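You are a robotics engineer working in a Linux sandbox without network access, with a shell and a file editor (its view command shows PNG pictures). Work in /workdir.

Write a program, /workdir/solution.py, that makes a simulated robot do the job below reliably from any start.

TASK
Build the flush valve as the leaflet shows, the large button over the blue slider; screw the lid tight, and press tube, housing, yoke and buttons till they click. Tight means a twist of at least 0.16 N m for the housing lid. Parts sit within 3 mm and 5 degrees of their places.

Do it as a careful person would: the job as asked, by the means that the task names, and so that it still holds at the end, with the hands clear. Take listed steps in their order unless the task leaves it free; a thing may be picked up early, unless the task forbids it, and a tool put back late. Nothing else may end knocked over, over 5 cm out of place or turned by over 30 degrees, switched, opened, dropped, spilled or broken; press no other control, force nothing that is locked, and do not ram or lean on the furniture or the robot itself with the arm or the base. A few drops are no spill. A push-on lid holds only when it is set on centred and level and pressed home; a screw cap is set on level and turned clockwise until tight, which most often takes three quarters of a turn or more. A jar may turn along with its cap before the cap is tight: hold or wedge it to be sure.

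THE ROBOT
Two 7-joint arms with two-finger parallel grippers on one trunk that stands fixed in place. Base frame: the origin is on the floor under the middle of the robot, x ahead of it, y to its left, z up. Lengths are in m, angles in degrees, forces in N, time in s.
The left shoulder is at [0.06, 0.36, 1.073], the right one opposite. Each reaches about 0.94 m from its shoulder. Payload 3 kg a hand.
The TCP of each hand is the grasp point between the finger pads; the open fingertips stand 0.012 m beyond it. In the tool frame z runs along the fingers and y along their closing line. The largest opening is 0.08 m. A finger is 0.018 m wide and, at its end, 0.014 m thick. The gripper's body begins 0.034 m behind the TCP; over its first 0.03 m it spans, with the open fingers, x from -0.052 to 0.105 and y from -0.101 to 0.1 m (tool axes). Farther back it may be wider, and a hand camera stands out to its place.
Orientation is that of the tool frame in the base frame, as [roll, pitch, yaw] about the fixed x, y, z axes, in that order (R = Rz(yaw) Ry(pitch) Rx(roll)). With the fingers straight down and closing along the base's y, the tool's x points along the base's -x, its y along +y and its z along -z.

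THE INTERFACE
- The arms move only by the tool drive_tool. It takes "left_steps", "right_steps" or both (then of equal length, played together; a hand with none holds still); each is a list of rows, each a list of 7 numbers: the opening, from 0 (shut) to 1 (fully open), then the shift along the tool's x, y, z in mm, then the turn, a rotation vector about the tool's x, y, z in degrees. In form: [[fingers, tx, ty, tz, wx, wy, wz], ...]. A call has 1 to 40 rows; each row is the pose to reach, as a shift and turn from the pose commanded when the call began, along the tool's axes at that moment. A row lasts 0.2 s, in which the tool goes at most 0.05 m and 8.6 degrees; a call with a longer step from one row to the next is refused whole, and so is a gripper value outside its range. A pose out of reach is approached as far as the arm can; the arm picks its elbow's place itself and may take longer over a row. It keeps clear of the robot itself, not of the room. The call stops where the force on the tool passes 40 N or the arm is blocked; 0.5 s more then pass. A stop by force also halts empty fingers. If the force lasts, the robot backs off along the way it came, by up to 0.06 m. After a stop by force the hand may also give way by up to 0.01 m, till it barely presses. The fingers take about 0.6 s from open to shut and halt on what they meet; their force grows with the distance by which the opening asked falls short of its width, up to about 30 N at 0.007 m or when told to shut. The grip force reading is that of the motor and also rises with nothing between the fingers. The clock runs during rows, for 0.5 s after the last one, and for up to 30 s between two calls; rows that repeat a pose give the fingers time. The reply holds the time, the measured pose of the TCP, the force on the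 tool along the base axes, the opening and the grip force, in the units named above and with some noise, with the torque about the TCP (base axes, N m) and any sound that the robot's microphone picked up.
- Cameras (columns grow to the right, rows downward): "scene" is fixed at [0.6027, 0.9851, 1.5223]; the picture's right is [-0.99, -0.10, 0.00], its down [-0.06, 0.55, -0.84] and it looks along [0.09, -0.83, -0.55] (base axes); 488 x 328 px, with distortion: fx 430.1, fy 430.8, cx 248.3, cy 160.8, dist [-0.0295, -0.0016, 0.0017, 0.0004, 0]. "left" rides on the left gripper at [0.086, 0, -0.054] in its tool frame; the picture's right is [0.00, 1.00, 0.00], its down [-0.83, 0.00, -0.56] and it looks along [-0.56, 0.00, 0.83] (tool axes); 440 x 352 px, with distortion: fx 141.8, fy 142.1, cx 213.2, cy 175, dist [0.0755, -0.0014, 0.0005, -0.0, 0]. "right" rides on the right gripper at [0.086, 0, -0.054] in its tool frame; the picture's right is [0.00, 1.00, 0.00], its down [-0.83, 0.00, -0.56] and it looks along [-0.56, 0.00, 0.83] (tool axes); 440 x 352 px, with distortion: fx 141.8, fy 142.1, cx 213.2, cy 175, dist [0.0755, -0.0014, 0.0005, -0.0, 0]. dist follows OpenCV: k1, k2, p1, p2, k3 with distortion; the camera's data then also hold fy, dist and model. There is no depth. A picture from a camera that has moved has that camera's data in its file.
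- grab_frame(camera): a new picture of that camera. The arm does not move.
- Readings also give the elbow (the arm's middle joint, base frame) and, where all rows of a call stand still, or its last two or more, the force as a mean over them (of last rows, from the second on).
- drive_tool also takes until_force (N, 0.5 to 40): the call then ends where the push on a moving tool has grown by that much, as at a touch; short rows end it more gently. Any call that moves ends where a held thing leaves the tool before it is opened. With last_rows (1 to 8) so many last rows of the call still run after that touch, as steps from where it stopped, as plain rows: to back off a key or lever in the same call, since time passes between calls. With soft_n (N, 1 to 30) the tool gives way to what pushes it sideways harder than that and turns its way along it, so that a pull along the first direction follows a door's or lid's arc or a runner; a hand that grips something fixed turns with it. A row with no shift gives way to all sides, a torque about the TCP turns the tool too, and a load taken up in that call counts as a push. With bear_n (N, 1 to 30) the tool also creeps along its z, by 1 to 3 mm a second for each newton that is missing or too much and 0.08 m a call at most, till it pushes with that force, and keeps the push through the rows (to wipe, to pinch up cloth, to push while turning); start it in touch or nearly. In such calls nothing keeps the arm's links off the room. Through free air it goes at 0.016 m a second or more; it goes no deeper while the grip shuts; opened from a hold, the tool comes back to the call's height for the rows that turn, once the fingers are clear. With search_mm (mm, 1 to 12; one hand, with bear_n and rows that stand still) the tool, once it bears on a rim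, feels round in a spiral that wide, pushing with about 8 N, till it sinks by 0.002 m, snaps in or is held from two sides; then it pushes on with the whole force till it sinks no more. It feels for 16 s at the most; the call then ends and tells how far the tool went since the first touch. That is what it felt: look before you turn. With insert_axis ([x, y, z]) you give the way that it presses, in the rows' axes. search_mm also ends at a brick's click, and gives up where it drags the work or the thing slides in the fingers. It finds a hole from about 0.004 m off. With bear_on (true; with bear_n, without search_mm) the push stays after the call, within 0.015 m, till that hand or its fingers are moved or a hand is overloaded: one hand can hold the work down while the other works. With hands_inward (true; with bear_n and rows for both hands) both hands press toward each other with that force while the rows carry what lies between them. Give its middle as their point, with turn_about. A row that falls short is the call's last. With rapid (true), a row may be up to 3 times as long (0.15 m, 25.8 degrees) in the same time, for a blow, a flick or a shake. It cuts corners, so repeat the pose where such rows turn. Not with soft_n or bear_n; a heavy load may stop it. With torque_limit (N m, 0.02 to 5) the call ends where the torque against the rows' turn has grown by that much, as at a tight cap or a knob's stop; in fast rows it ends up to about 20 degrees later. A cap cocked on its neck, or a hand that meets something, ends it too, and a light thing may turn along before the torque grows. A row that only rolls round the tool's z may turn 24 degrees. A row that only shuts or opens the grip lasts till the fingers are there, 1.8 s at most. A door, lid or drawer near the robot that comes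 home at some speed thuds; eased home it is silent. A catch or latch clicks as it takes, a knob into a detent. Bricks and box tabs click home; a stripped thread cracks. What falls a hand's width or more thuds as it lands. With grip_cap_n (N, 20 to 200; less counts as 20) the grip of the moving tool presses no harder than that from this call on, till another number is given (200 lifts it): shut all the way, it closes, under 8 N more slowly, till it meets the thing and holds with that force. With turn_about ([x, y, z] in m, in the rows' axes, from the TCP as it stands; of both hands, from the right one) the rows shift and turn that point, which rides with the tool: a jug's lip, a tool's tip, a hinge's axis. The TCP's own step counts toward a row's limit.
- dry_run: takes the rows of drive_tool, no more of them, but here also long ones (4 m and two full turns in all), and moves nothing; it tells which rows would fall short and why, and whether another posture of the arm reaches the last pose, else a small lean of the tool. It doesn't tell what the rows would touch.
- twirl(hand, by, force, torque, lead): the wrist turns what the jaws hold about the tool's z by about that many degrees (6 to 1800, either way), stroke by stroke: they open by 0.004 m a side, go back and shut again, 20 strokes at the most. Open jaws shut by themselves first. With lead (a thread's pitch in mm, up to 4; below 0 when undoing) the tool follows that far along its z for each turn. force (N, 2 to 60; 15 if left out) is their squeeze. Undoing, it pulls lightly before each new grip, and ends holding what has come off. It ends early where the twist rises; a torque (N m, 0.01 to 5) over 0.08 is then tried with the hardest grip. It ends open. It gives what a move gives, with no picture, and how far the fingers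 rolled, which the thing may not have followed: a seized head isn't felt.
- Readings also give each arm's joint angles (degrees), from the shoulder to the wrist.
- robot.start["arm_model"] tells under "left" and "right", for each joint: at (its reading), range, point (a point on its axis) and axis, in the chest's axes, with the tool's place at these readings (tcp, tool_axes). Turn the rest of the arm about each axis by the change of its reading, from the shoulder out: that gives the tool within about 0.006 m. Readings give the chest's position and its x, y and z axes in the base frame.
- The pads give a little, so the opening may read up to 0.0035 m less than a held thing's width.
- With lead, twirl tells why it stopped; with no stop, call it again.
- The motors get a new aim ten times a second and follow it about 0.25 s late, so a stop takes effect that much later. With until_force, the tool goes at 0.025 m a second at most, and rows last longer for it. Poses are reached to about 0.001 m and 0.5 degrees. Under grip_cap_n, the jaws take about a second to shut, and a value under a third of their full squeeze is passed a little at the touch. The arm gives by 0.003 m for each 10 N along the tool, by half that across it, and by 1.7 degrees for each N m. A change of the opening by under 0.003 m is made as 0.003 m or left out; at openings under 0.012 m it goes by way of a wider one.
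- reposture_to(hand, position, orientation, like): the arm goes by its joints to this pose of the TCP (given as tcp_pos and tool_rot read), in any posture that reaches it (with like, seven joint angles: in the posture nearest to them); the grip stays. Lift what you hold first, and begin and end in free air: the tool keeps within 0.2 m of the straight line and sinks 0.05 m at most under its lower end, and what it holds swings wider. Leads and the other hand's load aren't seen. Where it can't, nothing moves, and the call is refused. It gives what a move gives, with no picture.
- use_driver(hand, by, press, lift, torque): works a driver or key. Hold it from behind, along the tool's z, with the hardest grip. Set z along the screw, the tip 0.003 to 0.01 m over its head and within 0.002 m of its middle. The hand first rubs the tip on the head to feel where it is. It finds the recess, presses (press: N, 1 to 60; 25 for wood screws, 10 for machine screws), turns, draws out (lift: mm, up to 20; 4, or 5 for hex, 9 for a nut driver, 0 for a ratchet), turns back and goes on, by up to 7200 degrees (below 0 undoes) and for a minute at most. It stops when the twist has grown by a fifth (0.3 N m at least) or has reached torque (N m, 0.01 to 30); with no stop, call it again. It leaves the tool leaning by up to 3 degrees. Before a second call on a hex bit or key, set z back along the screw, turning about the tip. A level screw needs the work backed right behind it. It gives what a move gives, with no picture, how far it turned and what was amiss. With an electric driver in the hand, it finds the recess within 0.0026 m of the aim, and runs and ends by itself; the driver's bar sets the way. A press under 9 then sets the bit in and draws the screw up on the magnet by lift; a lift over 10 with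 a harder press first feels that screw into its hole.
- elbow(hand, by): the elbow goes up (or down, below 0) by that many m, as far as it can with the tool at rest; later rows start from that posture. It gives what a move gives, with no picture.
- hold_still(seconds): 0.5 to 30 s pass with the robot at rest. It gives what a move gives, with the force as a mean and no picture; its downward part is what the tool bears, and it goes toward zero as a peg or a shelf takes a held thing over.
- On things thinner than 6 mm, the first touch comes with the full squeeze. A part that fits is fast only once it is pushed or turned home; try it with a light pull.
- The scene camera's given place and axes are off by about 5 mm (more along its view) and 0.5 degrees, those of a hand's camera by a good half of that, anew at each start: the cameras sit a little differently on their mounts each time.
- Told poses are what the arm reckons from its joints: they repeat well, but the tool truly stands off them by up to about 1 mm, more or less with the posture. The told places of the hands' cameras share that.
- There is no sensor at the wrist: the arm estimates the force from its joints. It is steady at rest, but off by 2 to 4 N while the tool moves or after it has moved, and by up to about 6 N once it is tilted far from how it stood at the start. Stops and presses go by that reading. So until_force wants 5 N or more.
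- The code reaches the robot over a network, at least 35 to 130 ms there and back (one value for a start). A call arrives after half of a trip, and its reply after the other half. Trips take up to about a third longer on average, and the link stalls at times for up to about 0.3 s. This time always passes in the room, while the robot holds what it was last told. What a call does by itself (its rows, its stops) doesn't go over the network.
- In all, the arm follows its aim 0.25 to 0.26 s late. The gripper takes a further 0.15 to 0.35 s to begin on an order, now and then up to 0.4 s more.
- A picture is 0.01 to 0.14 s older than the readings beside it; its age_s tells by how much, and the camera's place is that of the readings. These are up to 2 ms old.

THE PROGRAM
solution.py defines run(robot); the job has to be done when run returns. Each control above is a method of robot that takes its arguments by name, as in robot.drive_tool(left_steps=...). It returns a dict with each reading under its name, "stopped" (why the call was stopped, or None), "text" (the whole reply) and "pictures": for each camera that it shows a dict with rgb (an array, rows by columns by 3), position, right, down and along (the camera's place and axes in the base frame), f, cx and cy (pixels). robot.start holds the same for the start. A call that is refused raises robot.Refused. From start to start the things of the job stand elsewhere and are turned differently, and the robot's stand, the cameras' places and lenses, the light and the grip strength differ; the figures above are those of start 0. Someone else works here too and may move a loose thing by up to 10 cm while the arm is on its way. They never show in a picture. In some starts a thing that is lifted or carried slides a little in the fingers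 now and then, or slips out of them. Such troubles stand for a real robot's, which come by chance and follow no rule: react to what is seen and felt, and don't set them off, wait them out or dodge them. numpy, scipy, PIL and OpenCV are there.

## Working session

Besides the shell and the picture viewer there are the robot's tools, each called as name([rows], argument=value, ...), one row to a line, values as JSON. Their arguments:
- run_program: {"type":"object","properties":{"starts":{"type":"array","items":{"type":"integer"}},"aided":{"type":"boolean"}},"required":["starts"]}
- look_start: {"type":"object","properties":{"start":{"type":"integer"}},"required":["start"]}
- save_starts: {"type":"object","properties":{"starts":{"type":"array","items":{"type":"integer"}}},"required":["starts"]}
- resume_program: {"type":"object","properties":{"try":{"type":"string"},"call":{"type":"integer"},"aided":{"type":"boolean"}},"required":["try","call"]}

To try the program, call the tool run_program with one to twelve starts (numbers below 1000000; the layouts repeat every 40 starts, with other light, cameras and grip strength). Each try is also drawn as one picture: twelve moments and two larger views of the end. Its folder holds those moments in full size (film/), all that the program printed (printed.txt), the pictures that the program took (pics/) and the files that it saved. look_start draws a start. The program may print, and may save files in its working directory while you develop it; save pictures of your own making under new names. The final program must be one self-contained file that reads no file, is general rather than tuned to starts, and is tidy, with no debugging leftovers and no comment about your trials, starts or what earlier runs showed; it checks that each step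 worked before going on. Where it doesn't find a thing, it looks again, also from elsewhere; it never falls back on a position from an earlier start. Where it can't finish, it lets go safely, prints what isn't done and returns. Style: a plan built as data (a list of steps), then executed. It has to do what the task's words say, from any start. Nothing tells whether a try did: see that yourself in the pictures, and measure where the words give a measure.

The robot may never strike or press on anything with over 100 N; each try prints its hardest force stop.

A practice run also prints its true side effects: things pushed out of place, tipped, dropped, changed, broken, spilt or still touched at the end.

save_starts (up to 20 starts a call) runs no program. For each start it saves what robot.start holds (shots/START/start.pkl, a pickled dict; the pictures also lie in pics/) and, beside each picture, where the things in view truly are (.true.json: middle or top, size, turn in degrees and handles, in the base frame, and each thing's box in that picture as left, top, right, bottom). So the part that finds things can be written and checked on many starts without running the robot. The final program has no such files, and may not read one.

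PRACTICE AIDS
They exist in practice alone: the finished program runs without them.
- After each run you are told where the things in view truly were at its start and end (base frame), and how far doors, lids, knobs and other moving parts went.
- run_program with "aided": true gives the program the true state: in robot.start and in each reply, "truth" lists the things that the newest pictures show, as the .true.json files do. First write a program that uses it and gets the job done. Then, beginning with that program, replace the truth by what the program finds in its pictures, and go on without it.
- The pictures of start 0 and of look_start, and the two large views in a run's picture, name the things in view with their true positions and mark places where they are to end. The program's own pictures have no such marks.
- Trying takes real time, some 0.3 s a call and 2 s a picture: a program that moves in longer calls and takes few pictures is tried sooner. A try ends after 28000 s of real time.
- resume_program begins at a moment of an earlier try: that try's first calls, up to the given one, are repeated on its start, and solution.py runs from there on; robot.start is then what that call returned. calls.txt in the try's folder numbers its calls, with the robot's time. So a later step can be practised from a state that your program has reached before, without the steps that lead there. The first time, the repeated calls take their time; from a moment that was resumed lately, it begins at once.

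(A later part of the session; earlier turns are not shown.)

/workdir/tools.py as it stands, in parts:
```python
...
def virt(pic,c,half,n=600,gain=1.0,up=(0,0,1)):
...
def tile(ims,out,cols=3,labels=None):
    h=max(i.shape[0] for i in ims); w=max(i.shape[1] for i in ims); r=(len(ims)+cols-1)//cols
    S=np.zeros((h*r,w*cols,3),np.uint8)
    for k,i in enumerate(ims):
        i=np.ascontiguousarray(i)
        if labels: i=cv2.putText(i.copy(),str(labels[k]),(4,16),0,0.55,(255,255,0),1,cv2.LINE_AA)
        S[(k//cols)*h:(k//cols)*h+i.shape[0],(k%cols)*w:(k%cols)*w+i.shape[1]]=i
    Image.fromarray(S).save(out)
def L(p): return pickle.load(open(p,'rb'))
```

run_program(starts=[0,1,2,3,4,5,6,7,8,9,10,11], aided=true)

```text
start 0: the program ran to its end; ended at 27 s after 26 calls; force stops 0; side effects: none; picture: runs/017_start0/film.png
truly, at the start (base frame, m): valve seat middle [0.743, -0.057, 0.761], turned -54.0 degrees; valve seal middle [0.625, -0.062, 0.748], turned -127.0 degrees; ring float middle [0.646, 0.159, 0.757], turned -105.0 degrees; guide post middle [0.794, -0.278, 0.788], turned -108.0 degrees; level slider middle [0.595, -0.227, 0.752], turned -128.0 degrees; guide post middle [0.778, -0.329, 0.788], turned -108.0 degrees; level slider middle [0.653, -0.292, 0.752], turned -91.0 degrees; lift tube middle [0.813, -0.219, 0.804], turned -108.0 degrees; valve housing middle [0.742, 0.144, 0.785], turned -115.0 degrees; housing lid middle [0.792, 0.253, 0.748], turned -102.0 degrees; button yoke middle [0.653, -0.469, 0.752], turned -60.0 degrees; large push button middle [0.628, -0.152, 0.749], turned -97.0 degrees; small push button middle [0.707, -0.205, 0.749], turned -74.0 degrees; post stand middle [0.795, -0.274,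 0.754], turned -108.0 degrees
truly, at the end (base frame, m): valve seat middle [0.743, -0.057, 0.761], turned -54.0 degrees; valve seal middle [0.625, -0.062, 0.748], turned -127.0 degrees; ring float middle [0.646, 0.159, 0.757], turned -105.0 degrees; guide post middle [0.794, -0.278, 0.788], turned -108.0 degrees; level slider middle [0.595, -0.227, 0.752], turned -128.0 degrees; guide post middle [0.778, -0.329, 0.788], turned -108.0 degrees; level slider middle [0.653, -0.292, 0.752], turned -91.0 degrees; lift tube middle [0.813, -0.219, 0.804], turned -108.0 degrees; valve housing middle [0.742, 0.144, 0.785], turned -115.0 degrees; housing lid middle [0.792, 0.253, 0.748], turned -102.0 degrees; button yoke middle [0.653, -0.469, 0.752], turned -60.0 degrees; large push button middle [0.628, -0.152, 0.749], turned -97.0 degrees; small push button middle [0.707, -0.205, 0.749], turned -74.0 degrees; post stand middle [0.795, -0.274, 0.754], turned -108.0 degrees; valve leaflet middle [1.048, -0.091, 0.873], turned -100.0 degrees

start 1: the program ran to its end; ended at 29 s after 26 calls; force stops 0; side effects: none; picture: runs/017_start1/film.png
truly, at the start (base frame, m): valve seat middle [0.738, -0.079, 0.761], turned -62.0 degrees; valve seal middle [0.563, 0.0, 0.748], turned -96.0 degrees; ring float middle [0.66, 0.199, 0.757], turned -116.0 degrees; guide post middle [0.861, -0.338, 0.788], turned -77.0 degrees; level slider middle [0.627, -0.188, 0.752], turned -86.0 degrees; guide post middle [0.873, -0.391, 0.788], turned -77.0 degrees; level slider middle [0.628, -0.325, 0.752], turned -100.0 degrees; lift tube middle [0.847, -0.278, 0.804], turned -77.0 degrees; valve housing middle [0.725, 0.058, 0.785], turned -81.0 degrees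; housing lid middle [0.773, 0.263, 0.748], turned -123.0 degrees; button yoke middle [0.743, -0.435, 0.752], turned -74.0 degrees; large push button middle [0.687, -0.217, 0.749], turned -80.0 degrees; small push button middle [0.805, -0.197, 0.749], turned -101.0 degrees; post stand middle [0.86, -0.334, 0.754], turned -77.0 degrees
truly, at the end (base frame, m): valve seat middle [0.738, -0.079, 0.761], turned -62.0 degrees; valve seal middle [0.563, 0.0, 0.748], turned -96.0 degrees; ring float middle [0.66, 0.199, 0.757], turned -116.0 degrees; guide post middle [0.861, -0.338, 0.788], turned -77.0 degrees; level slider middle [0.627, -0.188, 0.752], turned -86.0 degrees; guide post middle [0.873, -0.391, 0.788], turned -77.0 degrees; level slider middle [0.628, -0.325, 0.752], turned -100.0 degrees; lift tube middle [0.847, -0.278, 0.804], turned -77.0 degrees; valve housing middle [0.725, 0.058, 0.785], turned -81.0 degrees; housing lid middle [0.773, 0.263, 0.748], turned -123.0 degrees; button yoke middle [0.743, -0.435, 0.752], turned -74.0 degrees; large push button middle [0.687, -0.217, 0.749], turned -80.0 degrees; small push button middle [0.805, -0.197, 0.749], turned -101.0 degrees; post stand middle [0.86, -0.334, 0.754], turned -77.0 degrees

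start 2: the program ran to its end; ended at 28 s after 26 calls; force stops 0; side effects: none; picture: runs/017_start2/film.png
truly, at the start (base frame, m): valve seat middle [0.687, -0.066, 0.761], turned -89.0 degrees; valve seal middle [0.606, 0.05, 0.748], turned -57.0 degrees; ring float middle [0.69, 0.191, 0.757], turned -74.0 degrees; guide post middle [0.788, -0.308, 0.788], turned -102.0 degrees; level slider middle [0.694, -0.166, 0.752], turned -70.0 degrees; guide post middle [0.776, -0.36, 0.788], turned -102.0 degrees; level slider middle [0.609, -0.202, 0.752], turned -71.0 degrees; lift tube middle [0.801, -0.247, 0.804], turned -102.0 degrees; valve housing middle [0.688, 0.056, 0.785], turned -89.0 degrees; housing lid middle [0.808, 0.183, 0.748], turned -110.0 degrees; button yoke middle [0.598, -0.432, 0.752], turned -87.0 degrees; large push button middle [0.772, -0.112, 0.749], turned -67.0 degrees; small push button middle [0.644, -0.325, 0.749], turned -87.0 degrees; post stand middle [0.789, -0.304, 0.754], turned -102.0 degrees
truly, at the end (base frame, m): valve seat middle [0.687, -0.066, 0.761], turned -89.0 degrees; valve seal middle [0.606, 0.05, 0.748], turned -57.0 degrees; ring float middle [0.69, 0.191, 0.757], turned -74.0 degrees; guide post middle [0.788, -0.308, 0.788], turned -102.0 degrees; level slider middle [0.694, -0.166, 0.752], turned -70.0 degrees; guide post middle [0.776, -0.36, 0.788], turned -102.0 degrees; level slider middle [0.609, -0.202, 0.752], turned -71.0 degrees; lift tube middle [0.801, -0.247, 0.804], turned -102.0 degrees; valve housing middle [0.688, 0.056, 0.785], turned -89.0 degrees; housing lid middle [0.808, 0.183, 0.748], turned -110.0 degrees; button yoke middle [0.598, -0.432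, 0.752], turned -87.0 degrees; large push button middle [0.772, -0.112, 0.749], turned -67.0 degrees; small push button middle [0.644, -0.325, 0.749], turned -87.0 degrees; post stand middle [0.789, -0.304, 0.754], turned -102.0 degrees; valve leaflet middle [1.004, -0.039, 0.873], turned -83.0 degrees

start 3: the program ran to its end; ended at 27 s after 26 calls; force stops 0; side effects: none; picture: runs/017_start3/film.png
truly, at the start (base frame, m): valve seat middle [0.71, -0.077, 0.761], turned -68.0 degrees; valve seal middle [0.589, -0.027, 0.748], turned -61.0 degrees; ring float middle [0.623, 0.17, 0.757], turned -81.0 degrees; guide post middle [0.798, -0.247, 0.788], turned -78.0 degrees; level slider middle [0.657, -0.203, 0.752], turned -104.0 degrees; guide post middle [0.809, -0.3, 0.788], turned -78.0 degrees; level slider middle [0.661, -0.253, 0.752], turned -72.0 degrees; lift tube middle [0.785, -0.186, 0.804], turned -78.0 degrees; valve housing middle [0.789, 0.064, 0.785], turned -96.0 degrees; housing lid middle [0.814, 0.214, 0.748], turned -74.0 degrees; button yoke middle [0.74, -0.403, 0.752], turned -122.0 degrees; large push button middle [0.714, -0.195, 0.749], turned -90.0 degrees; small push button middle [0.662, -0.298, 0.749], turned -99.0 degrees; post stand middle [0.797, -0.243, 0.754], turned -78.0 degrees
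truly, at the end (base frame, m): valve seat middle [0.71, -0.077, 0.761], turned -68.0 degrees; valve seal middle [0.589, -0.027, 0.748], turned -61.0 degrees; ring float middle [0.623, 0.17, 0.757], turned -81.0 degrees; guide post middle [0.798, -0.247, 0.788], turned -78.0 degrees; level slider middle [0.657, -0.203, 0.752], turned -104.0 degrees; guide post middle [0.809, -0.3, 0.788], turned -78.0 degrees; level slider middle [0.661, -0.253, 0.752], turned -72.0 degrees; lift tube middle [0.785, -0.186, 0.804], turned -78.0 degrees; valve housing middle [0.789, 0.064, 0.785], turned -96.0 degrees; housing lid middle [0.814, 0.214, 0.748], turned -74.0 degrees; button yoke middle [0.74, -0.403, 0.752], turned -122.0 degrees; large push button middle [0.714, -0.195, 0.749], turned -90.0 degrees; small push button middle [0.662, -0.298, 0.749], turned -99.0 degrees; post stand middle [0.797, -0.243, 0.754], turned -78.0 degrees; valve leaflet middle [1.023, -0.192, 0.873], turned -106.0 degrees

start 4: the program ran to its end; ended at 29 s after 26 calls; force stops 0; side effects: none; picture: runs/017_start4/film.png
truly, at the start (base frame, m): valve seat middle [0.735, -0.095, 0.761], turned -82.0 degrees; valve seal middle [0.593, 0.036, 0.748], turned -58.0 degrees; ring float middle [0.637, 0.129, 0.757], turned -96.0 degrees; guide post middle [0.813, -0.272, 0.788], turned -90.0 degrees; level slider middle [0.594, -0.147, 0.752], turned -88.0 degrees; guide post middle [0.813, -0.326, 0.788], turned -90.0 degrees; level slider middle [0.66, -0.347, 0.752], turned -93.0 degrees; lift tube middle [0.812, -0.21, 0.804], turned -90.0 degrees; valve housing middle [0.726, 0.096, 0.785], turned -99.0 degrees; housing lid middle [0.672, 0.266, 0.748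], turned -94.0 degrees; button yoke middle [0.711, -0.419, 0.752], turned -88.0 degrees; large push button middle [0.67, -0.251, 0.749], turned -65.0 degrees; small push button middle [0.579, -0.258, 0.749], turned -119.0 degrees; valve leaflet middle [0.998, -0.005, 0.873], turned -82.0 degrees
truly, at the end (base frame, m): valve seat middle [0.735, -0.095, 0.761], turned -82.0 degrees; valve seal middle [0.593, 0.036, 0.748], turned -58.0 degrees; ring float middle [0.637, 0.129, 0.757], turned -96.0 degrees; guide post middle [0.813, -0.272, 0.788], turned -90.0 degrees; level slider middle [0.594, -0.147, 0.752], turned -88.0 degrees; guide post middle [0.813, -0.326, 0.788], turned -90.0 degrees; level slider middle [0.66, -0.347, 0.752], turned -93.0 degrees; lift tube middle [0.812, -0.21, 0.804], turned -90.0 degrees; valve housing middle [0.726, 0.096, 0.785], turned -99.0 degrees; housing lid middle [0.672, 0.266, 0.748], turned -94.0 degrees; button yoke middle [0.711, -0.419, 0.752], turned -88.0 degrees; large push button middle [0.67, -0.251, 0.749], turned -65.0 degrees; small push button middle [0.579, -0.258, 0.749], turned -119.0 degrees; post stand middle [0.813, -0.268, 0.754], turned -90.0 degrees; valve leaflet middle [0.998, -0.005, 0.873], turned -82.0 degrees

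start 5: the program ran to its end; ended at 28 s after 26 calls; force stops 0; side effects: none; picture: runs/017_start5/film.png
truly, at the start (base frame, m): valve seat middle [0.724, -0.065, 0.761], turned -110.0 degrees; valve seal middle [0.584, -0.025, 0.748], turned -77.0 degrees; ring float middle [0.586, 0.072, 0.757], turned -126.0 degrees; guide post middle [0.86, -0.331, 0.788], turned -120.0 degrees; level slider middle [0.647, -0.243, 0.752], turned -118.0 degrees; guide post middle [0.833, -0.378, 0.788], turned -120.0 degrees; level slider middle [0.557, -0.225, 0.752], turned -100.0 degrees; lift tube middle [0.892, -0.278, 0.804], turned -120.0 degrees; valve housing middle [0.7, 0.146, 0.785], turned -72.0 degrees; housing lid middle [0.691, 0.284, 0.748], turned -111.0 degrees; button yoke middle [0.706, -0.463, 0.752], turned -67.0 degrees; large push button middle [0.728, -0.246, 0.749], turned -69.0 degrees; small push button middle [0.663, -0.323, 0.749], turned -65.0 degrees; post stand middle [0.862, -0.328, 0.754], turned -120.0 degrees
truly, at the end (base frame, m): valve seat middle [0.724, -0.065, 0.761], turned -110.0 degrees; valve seal middle [0.584, -0.025, 0.748], turned -77.0 degrees; ring float middle [0.586, 0.072, 0.757], turned -126.0 degrees; guide post middle [0.86, -0.331, 0.788], turned -120.0 degrees; level slider middle [0.647, -0.243, 0.752], turned -118.0 degrees; guide post middle [0.833, -0.378, 0.788], turned -120.0 degrees; level slider middle [0.557, -0.225, 0.752], turned -100.0 degrees; lift tube middle [0.892, -0.278, 0.804], turned -120.0 degrees; valve housing middle [0.7, 0.146, 0.785], turned -72.0 degrees; housing lid middle [0.691, 0.284, 0.748], turned -111.0 degrees; button yoke middle [0.706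, -0.463, 0.752], turned -67.0 degrees; large push button middle [0.728, -0.246, 0.749], turned -69.0 degrees; small push button middle [0.663, -0.323, 0.749], turned -65.0 degrees; post stand middle [0.862, -0.328, 0.754], turned -120.0 degrees; valve leaflet middle [0.988, -0.003, 0.873], turned -95.0 degrees

start 6: the program ran to its end; ended at 27 s after 26 calls; force stops 0; side effects: none; picture: runs/017_start6/film.png
truly, at the start (base frame, m): valve seat middle [0.66, -0.067, 0.761], turned -119.0 degrees; valve seal middle [0.627, 0.069, 0.748], turned -91.0 degrees; ring float middle [0.594, 0.138, 0.757], turned -78.0 degrees; guide post middle [0.821, -0.306, 0.788], turned -67.0 degrees; level slider middle [0.557, -0.162, 0.752], turned -110.0 degrees; guide post middle [0.842, -0.356, 0.788], turned -67.0 degrees; level slider middle [0.696, -0.181, 0.752], turned -101.0 degrees; lift tube middle [0.796, -0.249, 0.804], turned -67.0 degrees; valve housing middle [0.704, 0.101, 0.785], turned -91.0 degrees; housing lid middle [0.603, 0.226, 0.748], turned -124.0 degrees; button yoke middle [0.614, -0.438, 0.752], turned -95.0 degrees; large push button middle [0.68, -0.23, 0.749], turned -93.0 degrees; small push button middle [0.673, -0.29, 0.749], turned -126.0 degrees; post stand middle [0.819, -0.303, 0.754], turned -67.0 degrees
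truly, at the end (base frame, m): valve seat middle [0.66, -0.067, 0.761], turned -119.0 degrees; valve seal middle [0.627, 0.069, 0.748], turned -91.0 degrees; ring float middle [0.594, 0.138, 0.757], turned -78.0 degrees; guide post middle [0.821, -0.306, 0.788], turned -67.0 degrees; level slider middle [0.557, -0.162, 0.752], turned -110.0 degrees; guide post middle [0.842, -0.356, 0.788], turned -67.0 degrees; level slider middle [0.696, -0.181, 0.752], turned -101.0 degrees; lift tube middle [0.796, -0.249, 0.804], turned -67.0 degrees; valve housing middle [0.704, 0.101, 0.785], turned -91.0 degrees; housing lid middle [0.603, 0.226, 0.748], turned -124.0 degrees; button yoke middle [0.614, -0.438, 0.752], turned -95.0 degrees; large push button middle [0.68, -0.23, 0.749], turned -93.0 degrees; small push button middle [0.673, -0.29, 0.749], turned -126.0 degrees; post stand middle [0.819, -0.303, 0.754], turned -67.0 degrees; valve leaflet middle [1.026, -0.045, 0.873], turned -94.0 degrees

start 7: the program ran to its end; ended at 27 s after 26 calls; force stops 0; side effects: none; picture: runs/017_start7/film.png
truly, at the start (base frame, m): valve seat middle [0.694, -0.089, 0.761], turned -105.0 degrees; valve seal middle [0.708, 0.065, 0.748], turned -125.0 degrees; ring float middle [0.684, 0.178, 0.757], turned -74.0 degrees; guide post middle [0.797, -0.303, 0.788], turned -78.0 degrees; level slider middle [0.557, -0.185, 0.752], turned -136.0 degrees; guide post middle [0.808, -0.355, 0.788], turned -78.0 degrees; level slider middle [0.553, -0.268, 0.752], turned -84.0 degrees; lift tube middle [0.784, -0.242, 0.804], turned -78.0 degrees; valve housing middle [0.804, 0.06, 0.785], turned -66.0 degrees; housing lid middle [0.777, 0.197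, 0.748], turned -94.0 degrees; button yoke middle [0.584, -0.388, 0.752], turned -112.0 degrees; large push button middle [0.579, -0.113, 0.749], turned -45.0 degrees; small push button middle [0.61, -0.266, 0.749], turned -87.0 degrees
truly, at the end (base frame, m): valve seat middle [0.694, -0.089, 0.761], turned -105.0 degrees; valve seal middle [0.708, 0.065, 0.748], turned -125.0 degrees; ring float middle [0.684, 0.178, 0.757], turned -74.0 degrees; guide post middle [0.797, -0.303, 0.788], turned -78.0 degrees; level slider middle [0.557, -0.185, 0.752], turned -136.0 degrees; guide post middle [0.808, -0.355, 0.788], turned -78.0 degrees; level slider middle [0.553, -0.268, 0.752], turned -84.0 degrees; lift tube middle [0.784, -0.242, 0.804], turned -78.0 degrees; valve housing middle [0.804, 0.06, 0.785], turned -66.0 degrees; housing lid middle [0.777, 0.197, 0.748], turned -94.0 degrees; button yoke middle [0.584, -0.388, 0.752], turned -112.0 degrees; large push button middle [0.579, -0.113, 0.749], turned -45.0 degrees; small push button middle [0.61, -0.266, 0.749], turned -87.0 degrees; post stand middle [0.796, -0.299, 0.754], turned -78.0 degrees; valve leaflet middle [0.993, -0.166, 0.873], turned -83.0 degrees

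start 8: the program ran to its end; ended at 28 s after 26 calls; force stops 0; side effects: none; picture: runs/017_start8/film.png
truly, at the start (base frame, m): valve seat middle [0.678, -0.082, 0.761], turned -76.0 degrees; valve seal middle [0.569, 0.009, 0.748], turned -109.0 degrees; ring float middle [0.619, 0.179, 0.757], turned -88.0 degrees; guide post middle [0.823, -0.363, 0.788], turned -68.0 degrees; level slider middle [0.722, -0.177, 0.752], turned -97.0 degrees; guide post middle [0.844, -0.413, 0.788], turned -68.0 degrees; level slider middle [0.648, -0.311, 0.752], turned -80.0 degrees; lift tube middle [0.8, -0.306, 0.804], turned -68.0 degrees; valve housing middle [0.706, 0.053, 0.785], turned -65.0 degrees; housing lid middle [0.818, 0.215, 0.748], turned -80.0 degrees; button yoke middle [0.688, -0.459, 0.752], turned -77.0 degrees; large push button middle [0.692, -0.256, 0.749], turned -69.0 degrees; small push button middle [0.594, -0.174, 0.749], turned -87.0 degrees
truly, at the end (base frame, m): valve seat middle [0.678, -0.082, 0.761], turned -76.0 degrees; valve seal middle [0.569, 0.009, 0.748], turned -109.0 degrees; ring float middle [0.619, 0.179, 0.757], turned -88.0 degrees; guide post middle [0.823, -0.363, 0.788], turned -68.0 degrees; level slider middle [0.722, -0.177, 0.752], turned -97.0 degrees; guide post middle [0.844, -0.413, 0.788], turned -68.0 degrees; level slider middle [0.648, -0.311, 0.752], turned -80.0 degrees; lift tube middle [0.8, -0.306, 0.804], turned -68.0 degrees; valve housing middle [0.706, 0.053, 0.785], turned -65.0 degrees; housing lid middle [0.818, 0.215, 0.748], turned -80.0 degrees; button yoke middle [0.688, -0.459, 0.752], turned -77.0 degrees; large push button middle [0.692, -0.256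, 0.749], turned -69.0 degrees; small push button middle [0.594, -0.174, 0.749], turned -87.0 degrees; post stand middle [0.822, -0.36, 0.754], turned -68.0 degrees; valve leaflet middle [1.029, -0.09, 0.873], turned -100.0 degrees

start 9: the program ran to its end; ended at 28 s after 26 calls; force stops 0; side effects: none; picture: runs/017_start9/film.png
truly, at the start (base frame, m): valve seat middle [0.657, -0.09, 0.761], turned -104.0 degrees; valve seal middle [0.64, 0.063, 0.748], turned -86.0 degrees; ring float middle [0.707, 0.174, 0.757], turned -122.0 degrees; guide post middle [0.809, -0.31, 0.788], turned -64.0 degrees; level slider middle [0.571, -0.166, 0.752], turned -129.0 degrees; guide post middle [0.833, -0.359, 0.788], turned -64.0 degrees; level slider middle [0.607, -0.232, 0.752], turned -98.0 degrees; lift tube middle [0.782, -0.254, 0.804], turned -64.0 degrees; valve housing middle [0.821, 0.03, 0.785], turned -74.0 degrees; housing lid middle [0.603, 0.229, 0.748], turned -82.0 degrees; button yoke middle [0.604, -0.448, 0.752], turned -64.0 degrees; large push button middle [0.683, -0.214, 0.749], turned -57.0 degrees; small push button middle [0.623, -0.341, 0.749], turned -96.0 degrees
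truly, at the end (base frame, m): valve seat middle [0.657, -0.09, 0.761], turned -104.0 degrees; valve seal middle [0.64, 0.063, 0.748], turned -86.0 degrees; ring float middle [0.707, 0.174, 0.757], turned -122.0 degrees; guide post middle [0.809, -0.31, 0.788], turned -64.0 degrees; level slider middle [0.571, -0.166, 0.752], turned -129.0 degrees; guide post middle [0.833, -0.359, 0.788], turned -64.0 degrees; level slider middle [0.607, -0.232, 0.752], turned -98.0 degrees; lift tube middle [0.782, -0.254, 0.804], turned -64.0 degrees; valve housing middle [0.821, 0.03, 0.785], turned -74.0 degrees; housing lid middle [0.603, 0.229, 0.748], turned -82.0 degrees; button yoke middle [0.604, -0.448, 0.752], turned -64.0 degrees; large push button middle [0.683, -0.214, 0.749], turned -57.0 degrees; small push button middle [0.623, -0.341, 0.749], turned -96.0 degrees; post stand middle [0.808, -0.306, 0.754], turned -64.0 degrees

start 10: the program ran to its end; ended at 27 s after 26 calls; force stops 0; side effects: none; picture: runs/017_start10/film.png
truly, at the start (base frame, m): valve seat middle [0.684, -0.06, 0.761], turned -127.0 degrees; valve seal middle [0.588, 0.047, 0.748], turned -81.0 degrees; ring float middle [0.612, 0.154, 0.757], turned -95.0 degrees; guide post middle [0.785, -0.347, 0.788], turned -84.0 degrees; level slider middle [0.643, -0.2, 0.752], turned -139.0 degrees; guide post middle [0.79, -0.401, 0.788], turned -84.0 degrees; level slider middle [0.56, -0.317, 0.752], turned -75.0 degrees; lift tube middle [0.779, -0.286, 0.804], turned -84.0 degrees; valve housing middle [0.769, 0.103, 0.785], turned -69.0 degrees; housing lid middle [0.799, 0.241, 0.748], turned -68.0 degrees; button yoke middle [0.7, -0.416, 0.752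], turned -74.0 degrees; large push button middle [0.791, -0.181, 0.749], turned -58.0 degrees; small push button middle [0.608, -0.28, 0.749], turned -122.0 degrees; post stand middle [0.784, -0.343, 0.754], turned -84.0 degrees
truly, at the end (base frame, m): valve seat middle [0.684, -0.06, 0.761], turned -127.0 degrees; valve seal middle [0.588, 0.047, 0.748], turned -81.0 degrees; ring float middle [0.612, 0.154, 0.757], turned -95.0 degrees; guide post middle [0.785, -0.347, 0.788], turned -84.0 degrees; level slider middle [0.643, -0.2, 0.752], turned -139.0 degrees; guide post middle [0.79, -0.401, 0.788], turned -84.0 degrees; level slider middle [0.56, -0.317, 0.752], turned -75.0 degrees; lift tube middle [0.779, -0.286, 0.804], turned -84.0 degrees; valve housing middle [0.769, 0.103, 0.785], turned -69.0 degrees; housing lid middle [0.799, 0.241, 0.748], turned -68.0 degrees; button yoke middle [0.7, -0.416, 0.752], turned -74.0 degrees; large push button middle [0.791, -0.181, 0.749], turned -58.0 degrees; small push button middle [0.608, -0.28, 0.749], turned -122.0 degrees; post stand middle [0.784, -0.343, 0.754], turned -84.0 degrees; valve leaflet middle [1.019, -0.174, 0.873], turned -74.0 degrees

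start 11: the program ran to its end; ended at 28 s after 26 calls; force stops 0; side effects: none; picture: runs/017_start11/film.png
truly, at the start (base frame, m): valve seat middle [0.703, -0.042, 0.761], turned -90.0 degrees; valve seal middle [0.603, 0.057, 0.748], turned -126.0 degrees; ring float middle [0.68, 0.184, 0.757], turned -125.0 degrees; guide post middle [0.793, -0.238, 0.788], turned -93.0 degrees; level slider middle [0.611, -0.136, 0.752], turned -117.0 degrees; guide post middle [0.79, -0.292, 0.788], turned -93.0 degrees; level slider middle [0.574, -0.303, 0.752], turned -79.0 degrees; lift tube middle [0.796, -0.176, 0.804], turned -93.0 degrees; valve housing middle [0.836, 0.093, 0.785], turned -109.0 degrees; housing lid middle [0.717, 0.283, 0.748], turned -123.0 degrees; button yoke middle [0.649, -0.424, 0.752], turned -81.0 degrees; large push button middle [0.682, -0.199, 0.749], turned -60.0 degrees; small push button middle [0.634, -0.326, 0.749], turned -99.0 degrees; post stand middle [0.793, -0.234, 0.754], turned -93.0 degrees; valve leaflet middle [0.965, -0.2, 0.873], turned -90.0 degrees
truly, at the end (base frame, m): valve seat middle [0.703, -0.042, 0.761], turned -90.0 degrees; valve seal middle [0.603, 0.057, 0.748], turned -126.0 degrees; ring float middle [0.68, 0.184, 0.757], turned -125.0 degrees; guide post middle [0.793, -0.238, 0.788], turned -93.0 degrees; level slider middle [0.611, -0.136, 0.752], turned -117.0 degrees; guide post middle [0.79, -0.292, 0.788], turned -93.0 degrees; level slider middle [0.574, -0.303, 0.752], turned -79.0 degrees; lift tube middle [0.796, -0.176, 0.804], turned -93.0 degrees; valve housing middle [0.836, 0.093, 0.785], turned -109.0 degrees; housing lid middle [0.717, 0.283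, 0.748], turned -123.0 degrees; button yoke middle [0.649, -0.424, 0.752], turned -81.0 degrees; large push button middle [0.682, -0.199, 0.749], turned -60.0 degrees; small push button middle [0.634, -0.326, 0.749], turned -99.0 degrees; post stand middle [0.793, -0.234, 0.754], turned -93.0 degrees; valve leaflet middle [0.965, -0.2, 0.873], turned -90.0 degrees
```

```bash
cd /workdir; ls runs
```

```text
003_start15
004_start5
005_start4
006_start2
007_start2
008_start2
009_start2
010_start2
011_start2
012_start2
013_start2
014_start2
015_start2
016_start2
017_start0
017_start1
017_start10
017_start11
017_start2
017_start3
017_start4
017_start5
017_start6
017_start7
017_start8
017_start9
```

```bash
cd /workdir && python3 -c "
from tools import *
d=L('runs/017_start3/survey.pkl')
tile([v['pic']['rgb'] for v in d['views']],'tmp/a.png',4)
ims=[]
for s in range(12):
    d=L(f'runs/017_start{s}/survey.pkl'); ims.append(d['views'][9]['pic']['rgb'])
tile(ims,'tmp/b.png',4,list(range(12)))
print([ (v['joints']) for v in d['views']])
"
```

```text
[[21.2, 28.7, -3.6, 96.6, 2.3, 54.7, 86.8], [11.7, 28.9, 7.4, 96.5, -4.4, 55.0, 20.5], [-0.4, 30.5, 21.7, 96.2, -13.1, 55.8, -64.0], [-12.4, 34.2, 36.4, 95.8, -23.4, 57.8, -148.3], [19.6, 31.6, 3.1, 91.8, -2.0, 56.4, 113.3], [8.0, 32.9, 17.1, 91.4, -10.7, 57.3, 27.9], [-4.5, 36.4, 33.0, 90.8, -22.1, 59.5, -55.6], [-14.7, 41.7, 46.9, 90.3, -33.0, 62.5, -139.7], [-37.6, 36.2, 47.5, 98.8, -30.5, 58.7, -159.3], [-25.9, 30.8, 32.9, 99.2, -19.8, 55.9, -75.1], [-12.3, 27.4, 16.9, 99.9, -9.7, 54.0, 9.0], [-0.8, 26.4, 3.8, 100.1, -2.4, 53.5, 94.2]]
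```

View /workdir/tmp/a.png

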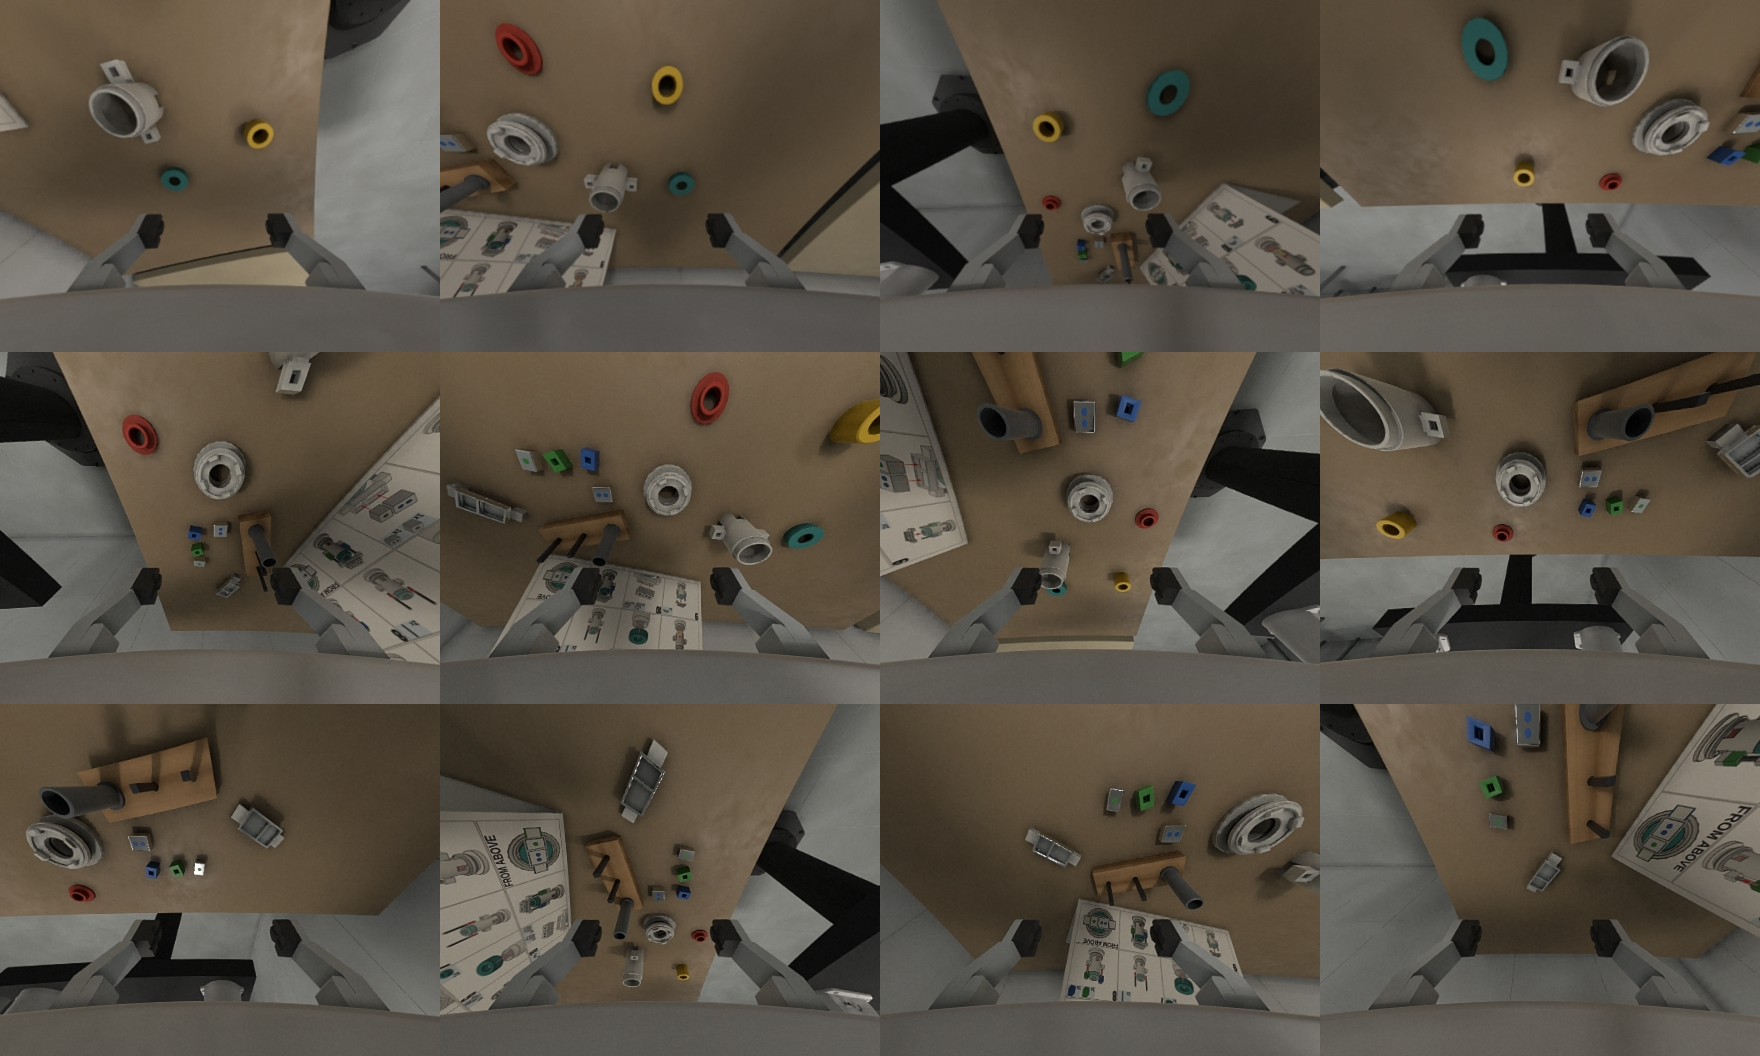

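View /workdir/tmp/b.png

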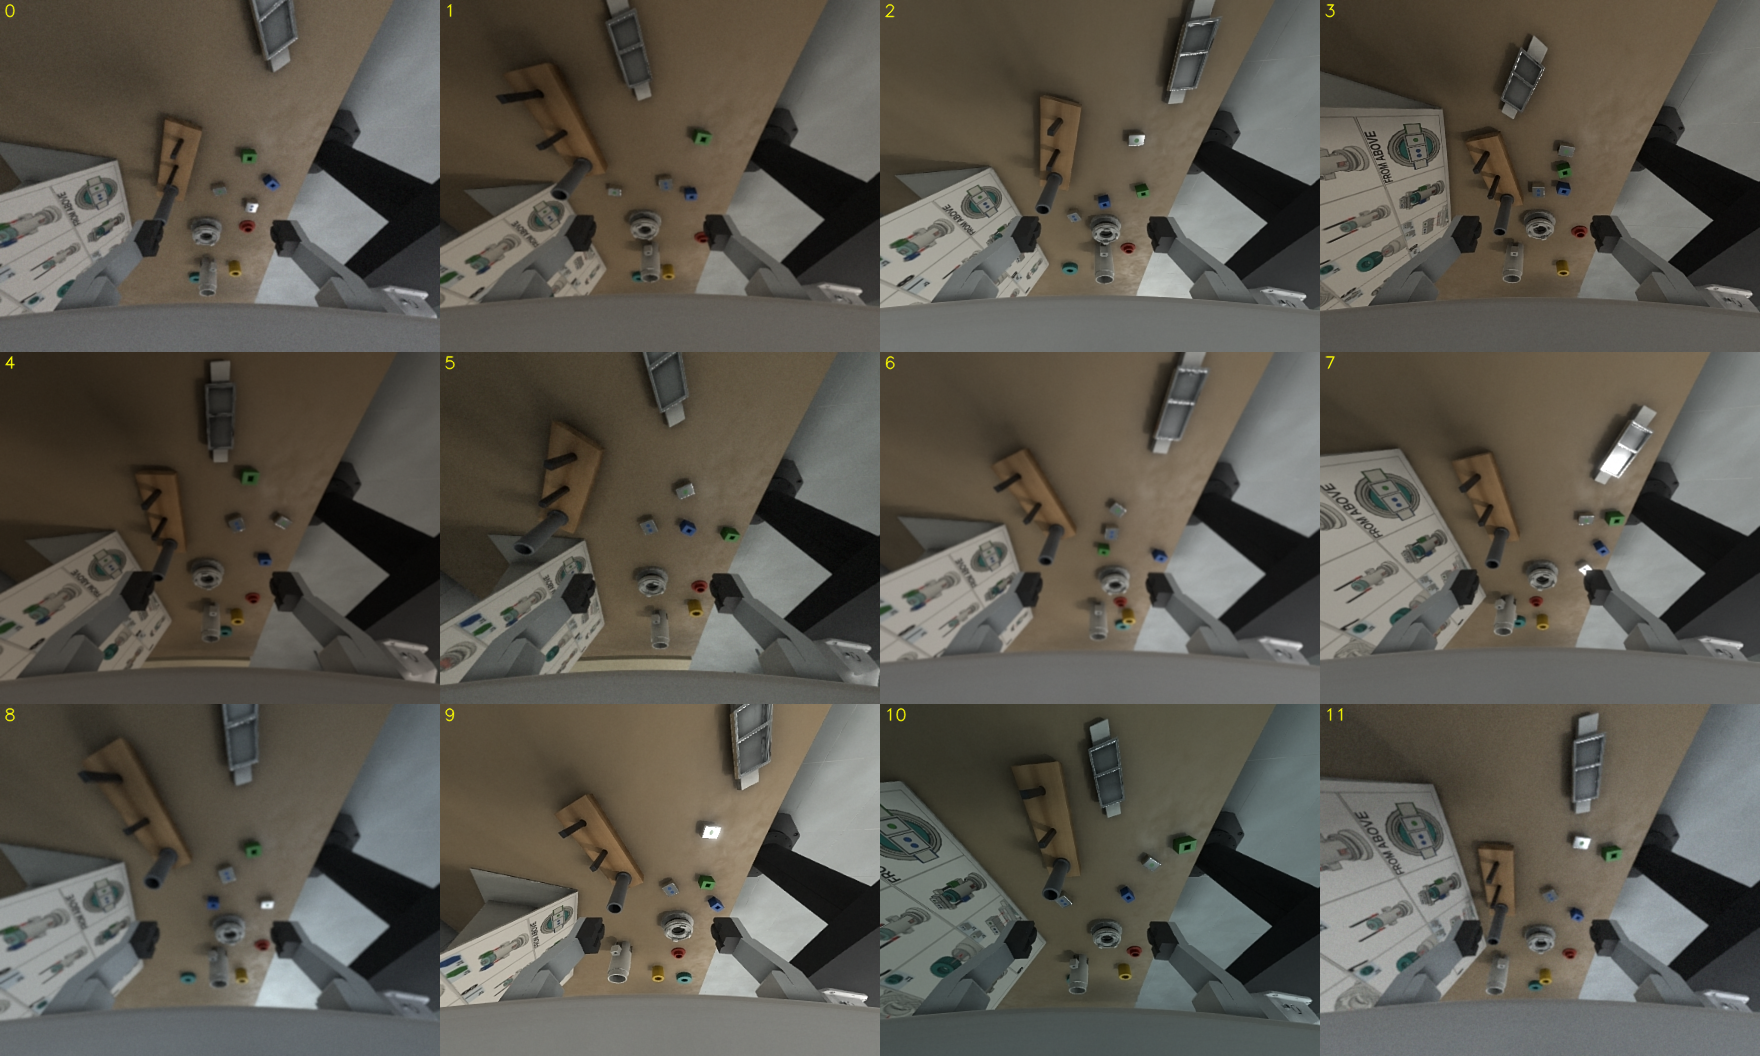

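```bash
mkdir -p /workdir/src && cd /workdir && cat > src/a_head.py <<'EOF'
import itertools
from dataclasses import dataclass, field

import cv2
import numpy as np
from scipy import ndimage
from scipy.spatial.transform import Rotation

MM = 1e-3
TABLE = 0.74
X, Y, Z = np.eye(3)


# ---------------------------------------------------------------- poses (4 x 4)

def frame(place=(0, 0, 0), axes=np.eye(3)):
    pose = np.eye(4)
    pose[:3, :3], pose[:3, 3] = axes, place
    return pose


def shift(x=0.0, y=0.0, z=0.0):
    return frame((x, y, z))


def spin(axis, degrees=1.0):
    return frame(axes=Rotation.from_rotvec(np.multiply(axis, degrees), degrees=True).as_matrix())


def inverse(pose):
    return frame(-pose[:3, :3].T @ pose[:3, 3], pose[:3, :3].T)


def apply(pose, points):
    return points @ pose[:3, :3].T + pose[:3, 3]


def turn_of(pose):
    return Rotation.from_matrix(pose[:3, :3]).as_rotvec(degrees=True)


def yaw_of(pose):
    return np.degrees(np.arctan2(pose[1, 0], pose[0, 0]))


def wrap(degrees, period=360):
    return (degrees + period / 2) % period - period / 2


def unit(vectors):
    return vectors / np.maximum(np.linalg.norm(vectors, axis=-1, keepdims=True), 1e-12)


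def standing(x, y, yaw=0.0, z=TABLE):
    return shift(x, y, z) @ spin(Z, yaw)


def pointing_down(yaw, lean=0.0):
    """Tool axes with the camera looking toward yaw; a positive lean points the fingers that way too."""
    return spin(Z, yaw) @ spin(Y, 180 - lean)
EOF
cat > src/b_shapes.py <<'EOF'


# ---------------------------------------------------------------- shapes

class Solid:
    """An upright prism, given in mm: round (a diameter) or square-cut (two sides), maybe with a hole."""

    def __init__(self, stuff, low, high, outer, hole=None, at=(0, 0)):
        self.stuff, self.z = stuff, np.array([low, high]) * MM
        self.outer = np.atleast_1d(outer) * MM / 2
        self.hole = None if hole is None else np.atleast_1d(hole) * MM / 2
        self.at = np.array([*at, 0]) * MM

    @staticmethod
    def _crossing(half, origin, rays):
        if len(half) == 1:
            slant = rays[:, 0] ** 2 + rays[:, 1] ** 2
            middle = -(origin[..., 0] * rays[:, 0] + origin[..., 1] * rays[:, 1]) / slant
            square = middle ** 2 - (origin[..., 0] ** 2 + origin[..., 1] ** 2 - half[0] ** 2) / slant
            root = np.sign(square) * np.sqrt(np.abs(square))
            return middle - root, middle + root
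        one, two = (-half - origin[..., :2]) / rays[:, :2], (half - origin[..., :2]) / rays[:, :2]
        near, far = np.minimum(one, two), np.maximum(one, two)
        return np.maximum(near[:, 0], near[:, 1]), np.minimum(far[:, 0], far[:, 1])

    def hit(self, origin, rays):
        """How far each ray goes till it meets the solid, and on which face: 0 end, 1 outside, 2 inside."""
        origin = origin - self.at
        one, two = ((z - origin[..., 2]) / rays[:, 2] for z in self.z)
        enter, leave = self._crossing(self.outer, origin, rays)
        end = np.minimum(one, two)
        far, leave = np.maximum(end, enter), np.minimum(np.maximum(one, two), leave)
        face = (enter > end).astype(int)
        if self.hole is not None:
            enter, wall = self._crossing(self.hole, origin, rays)
            within = (enter < far) & (far < wall)
            far, face = np.where(within, wall, far), np.where(within, 2, face)
        return np.where((far < leave) & (far > 0), far, np.inf), face

    def outline(self, eye, step):
        """Points on the solid's edges and on its contours as seen from eye, with their directions."""
        lines, points, along = [], [], []
        for half in (self.outer, self.hole):
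            if half is None:
                continue
            if len(half) == 1:
                angle = np.linspace(0, 2 * np.pi, max(8, int(2 * np.pi * half[0] / step)), endpoint=False)
                ring = np.stack([np.cos(angle), np.sin(angle), 0 * angle], 1)
                points += [ring * half[0] + Z * z for z in self.z]
                along += [np.cross(Z, ring)] * 2
                away = eye[:2] - self.at[:2]
                corners = []
                if half is self.outer and np.hypot(*away) > half[0]:
                    angle = np.arctan2(away[1], away[0]) + np.array([-1, 1]) * np.arccos(half[0] / np.hypot(*away))
                    corners = np.stack([np.cos(angle), np.sin(angle)], 1) * half[0]
            else:
                corners = np.array([(-1, -1), (1, -1), (1, 1), (-1, 1)]) * half
                lines += [((*corners[k - 1], z), (*corners[k], z)) for k in range(4) for z in self.z]
            lines += [((*corner, self.z[0]), (*corner, self.z[1])) for corner in corners]
        for start, end in np.array(lines):
            count = int(np.linalg.norm(end - start) / step)
            points.append(start + np.outer((np.arange(count) + 1) / (count + 1), end - start))
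            along.append(np.tile(unit(end - start), (count, 1)))
        return np.concatenate(points) + self.at, np.concatenate(along)


STUFFS = ("table", "wood", "white", "chrome", "dark", "red", "yellow", "teal", "blue", "green", "hand")
STUFF = {name: index for index, name in enumerate(STUFFS)}

SHAPES = {
    "seat": [Solid("white", 0, 10, 88, 36), Solid("white", 10, 24, 56, 36), Solid("white", 24, 34, 72, 36),
             Solid("white", 34, 36.5, 66, 59),
             *(Solid("white", 34, 43, (5, 11.4), at=(29 * side, 0)) for side in (-1, 1)),
             *(Solid("white", 34, 43, (11.4, 5), at=(0, 29 * side)) for side in (-1, 1))],
    "seal": [Solid("red", 0, 4, 48, 18), Solid("red", 4, 16, 29, 18)],
    "tube": [Solid("dark", 0, 12, 18), Solid("dark", 12, 16, 32), Solid("dark", 16, 96, 24, 18)],
    "float": [Solid("yellow", 0, 34, 44, 26)],
    "housing": [Solid("white", 0, 76, 58, 52), Solid("white", 76, 90, 51, 46),
                *(Solid("white", 30, 44.5, (20, 22), (8.7, 8.7), at=(40.7 * side, 0)) for side in (-1, 1))],
    "lid": [Solid("teal", 0, 13, 58, 52), Solid("teal", 13, 16, 58, 26)],
    "post": [Solid("dark", 0, 80, (8, 8))],
    "blue slider": [Solid("blue", 0, 24, (20, 26), (9, 9))],
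    "green slider": [Solid("green", 0, 24, (20, 26), (9, 9))],
    "yoke": [*(Solid("white", 0, 13.5, (20, 22), at=(40 * side, 0)) for side in (-1, 1)),
             Solid("chrome", 12, 17, (63, 36)),
             Solid("chrome", 17, 25, (38, 36), (33, 30), at=(-12.5, 0)),
             Solid("chrome", 17, 25, (27, 36), (22, 30), at=(18, 0))],
    "large button": [Solid("chrome", 0, 18, (32, 29)), *(Solid("blue", 18, 18.2, 8, at=(6 * side, 0)) for side in (-1, 1))],
    "small button": [Solid("chrome", 0, 18, (21, 29)), Solid("green", 18, 18.2, 8)],
    "stand": [Solid("wood", 0, 28, (170, 60))],
}


def cast(scene, origin, rays):
    """Trace rays through a scene of (solids, pose) pairs and onto the table: distance, stuff, face, item."""
    with np.errstate(divide="ignore"):
        far = np.where(rays[:, 2] < 0, (TABLE - origin[..., 2]) / rays[:, 2], np.inf)
    stuff, face, item = np.zeros(len(rays), int), np.zeros(len(rays), int), np.full(len(rays), -1)
    for index, (solids, pose) in enumerate(scene):
        start, ways = apply(inverse(pose), origin), rays @ pose[:3, :3]
        ways = np.where(np.abs(ways) < 1e-6, 1e-6, ways)
        for solid in solids:
            distance, side = solid.hit(start, ways)
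            nearer = distance < far
            far[nearer], face[nearer] = distance[nearer], side[nearer]
            stuff[nearer], item[nearer] = STUFF[solid.stuff], index
    return far, stuff, face, item
EOF
cat > dev.py <<'EOF'
import glob, json, pickle, os
from PIL import Image
for _f in sorted(glob.glob('/workdir/src/[a-z]_*.py')):
    exec(compile(open(_f).read(),_f,'exec'))
from tools import tile, L, virt, project
def truth_scene(trs):
    """truth lists -> {name: [poses]}"""
    names={'valve seat':'seat','valve seal':'seal','ring float':'float','guide post':'post','level slider':'slider','lift tube':'tube','valve housing':'housing','housing lid':'lid','button yoke':'yoke','large push button':'large button','small push button':'small button','post stand':'stand','valve leaflet':'leaflet'}
    out={}
    for tr in trs:
        for t in tr or []:
            n=names[t['name']]; c=t['centre']; z=t['foot_top_z'][0]
            P=standing(c[0],c[1],t['yaw'],z); l=out.setdefault(n,[])
            for k,q in enumerate(l):
                if np.linalg.norm(q[:2,3]-P[:2,3])<0.015 or n not in('post','slider'): l[k]=P; break
            else: l.append(P)
    return out
EOF
python3 - <<'EOF'
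import sys; sys.path.insert(0,'/workdir')
from dev import *
ims=[];labs=[]
for f,n,h in [('016_start2/asm3_v47.0','yoke',0.06),('016_start2/asm3_v137.0','yoke',0.06),('016_start2/asm4_v47.0','yoke',0.06),('016_start2/asm4_v137.0','yoke',0.06),('016_start2/large_pre','yoke',0.06),('016_start2/small_pre','yoke',0.06),('015_start2/yoke_pre','yoke',0.07),('015_start2/sl1_pre','housing',0.09)]:
    d=L(f'/workdir/runs/{f}.pkl'); T=truth_scene([d['truth']]); c=T[n][0][:3,3]+[0,0,0.015 if n=='yoke' else 0.08]
    ims.append(virt(d['pic'],c,h,480,1.3)); labs.append(f)
tile(ims,'/workdir/tmp/a.png',4,labs)
EOF
```

```text
(no output)
```

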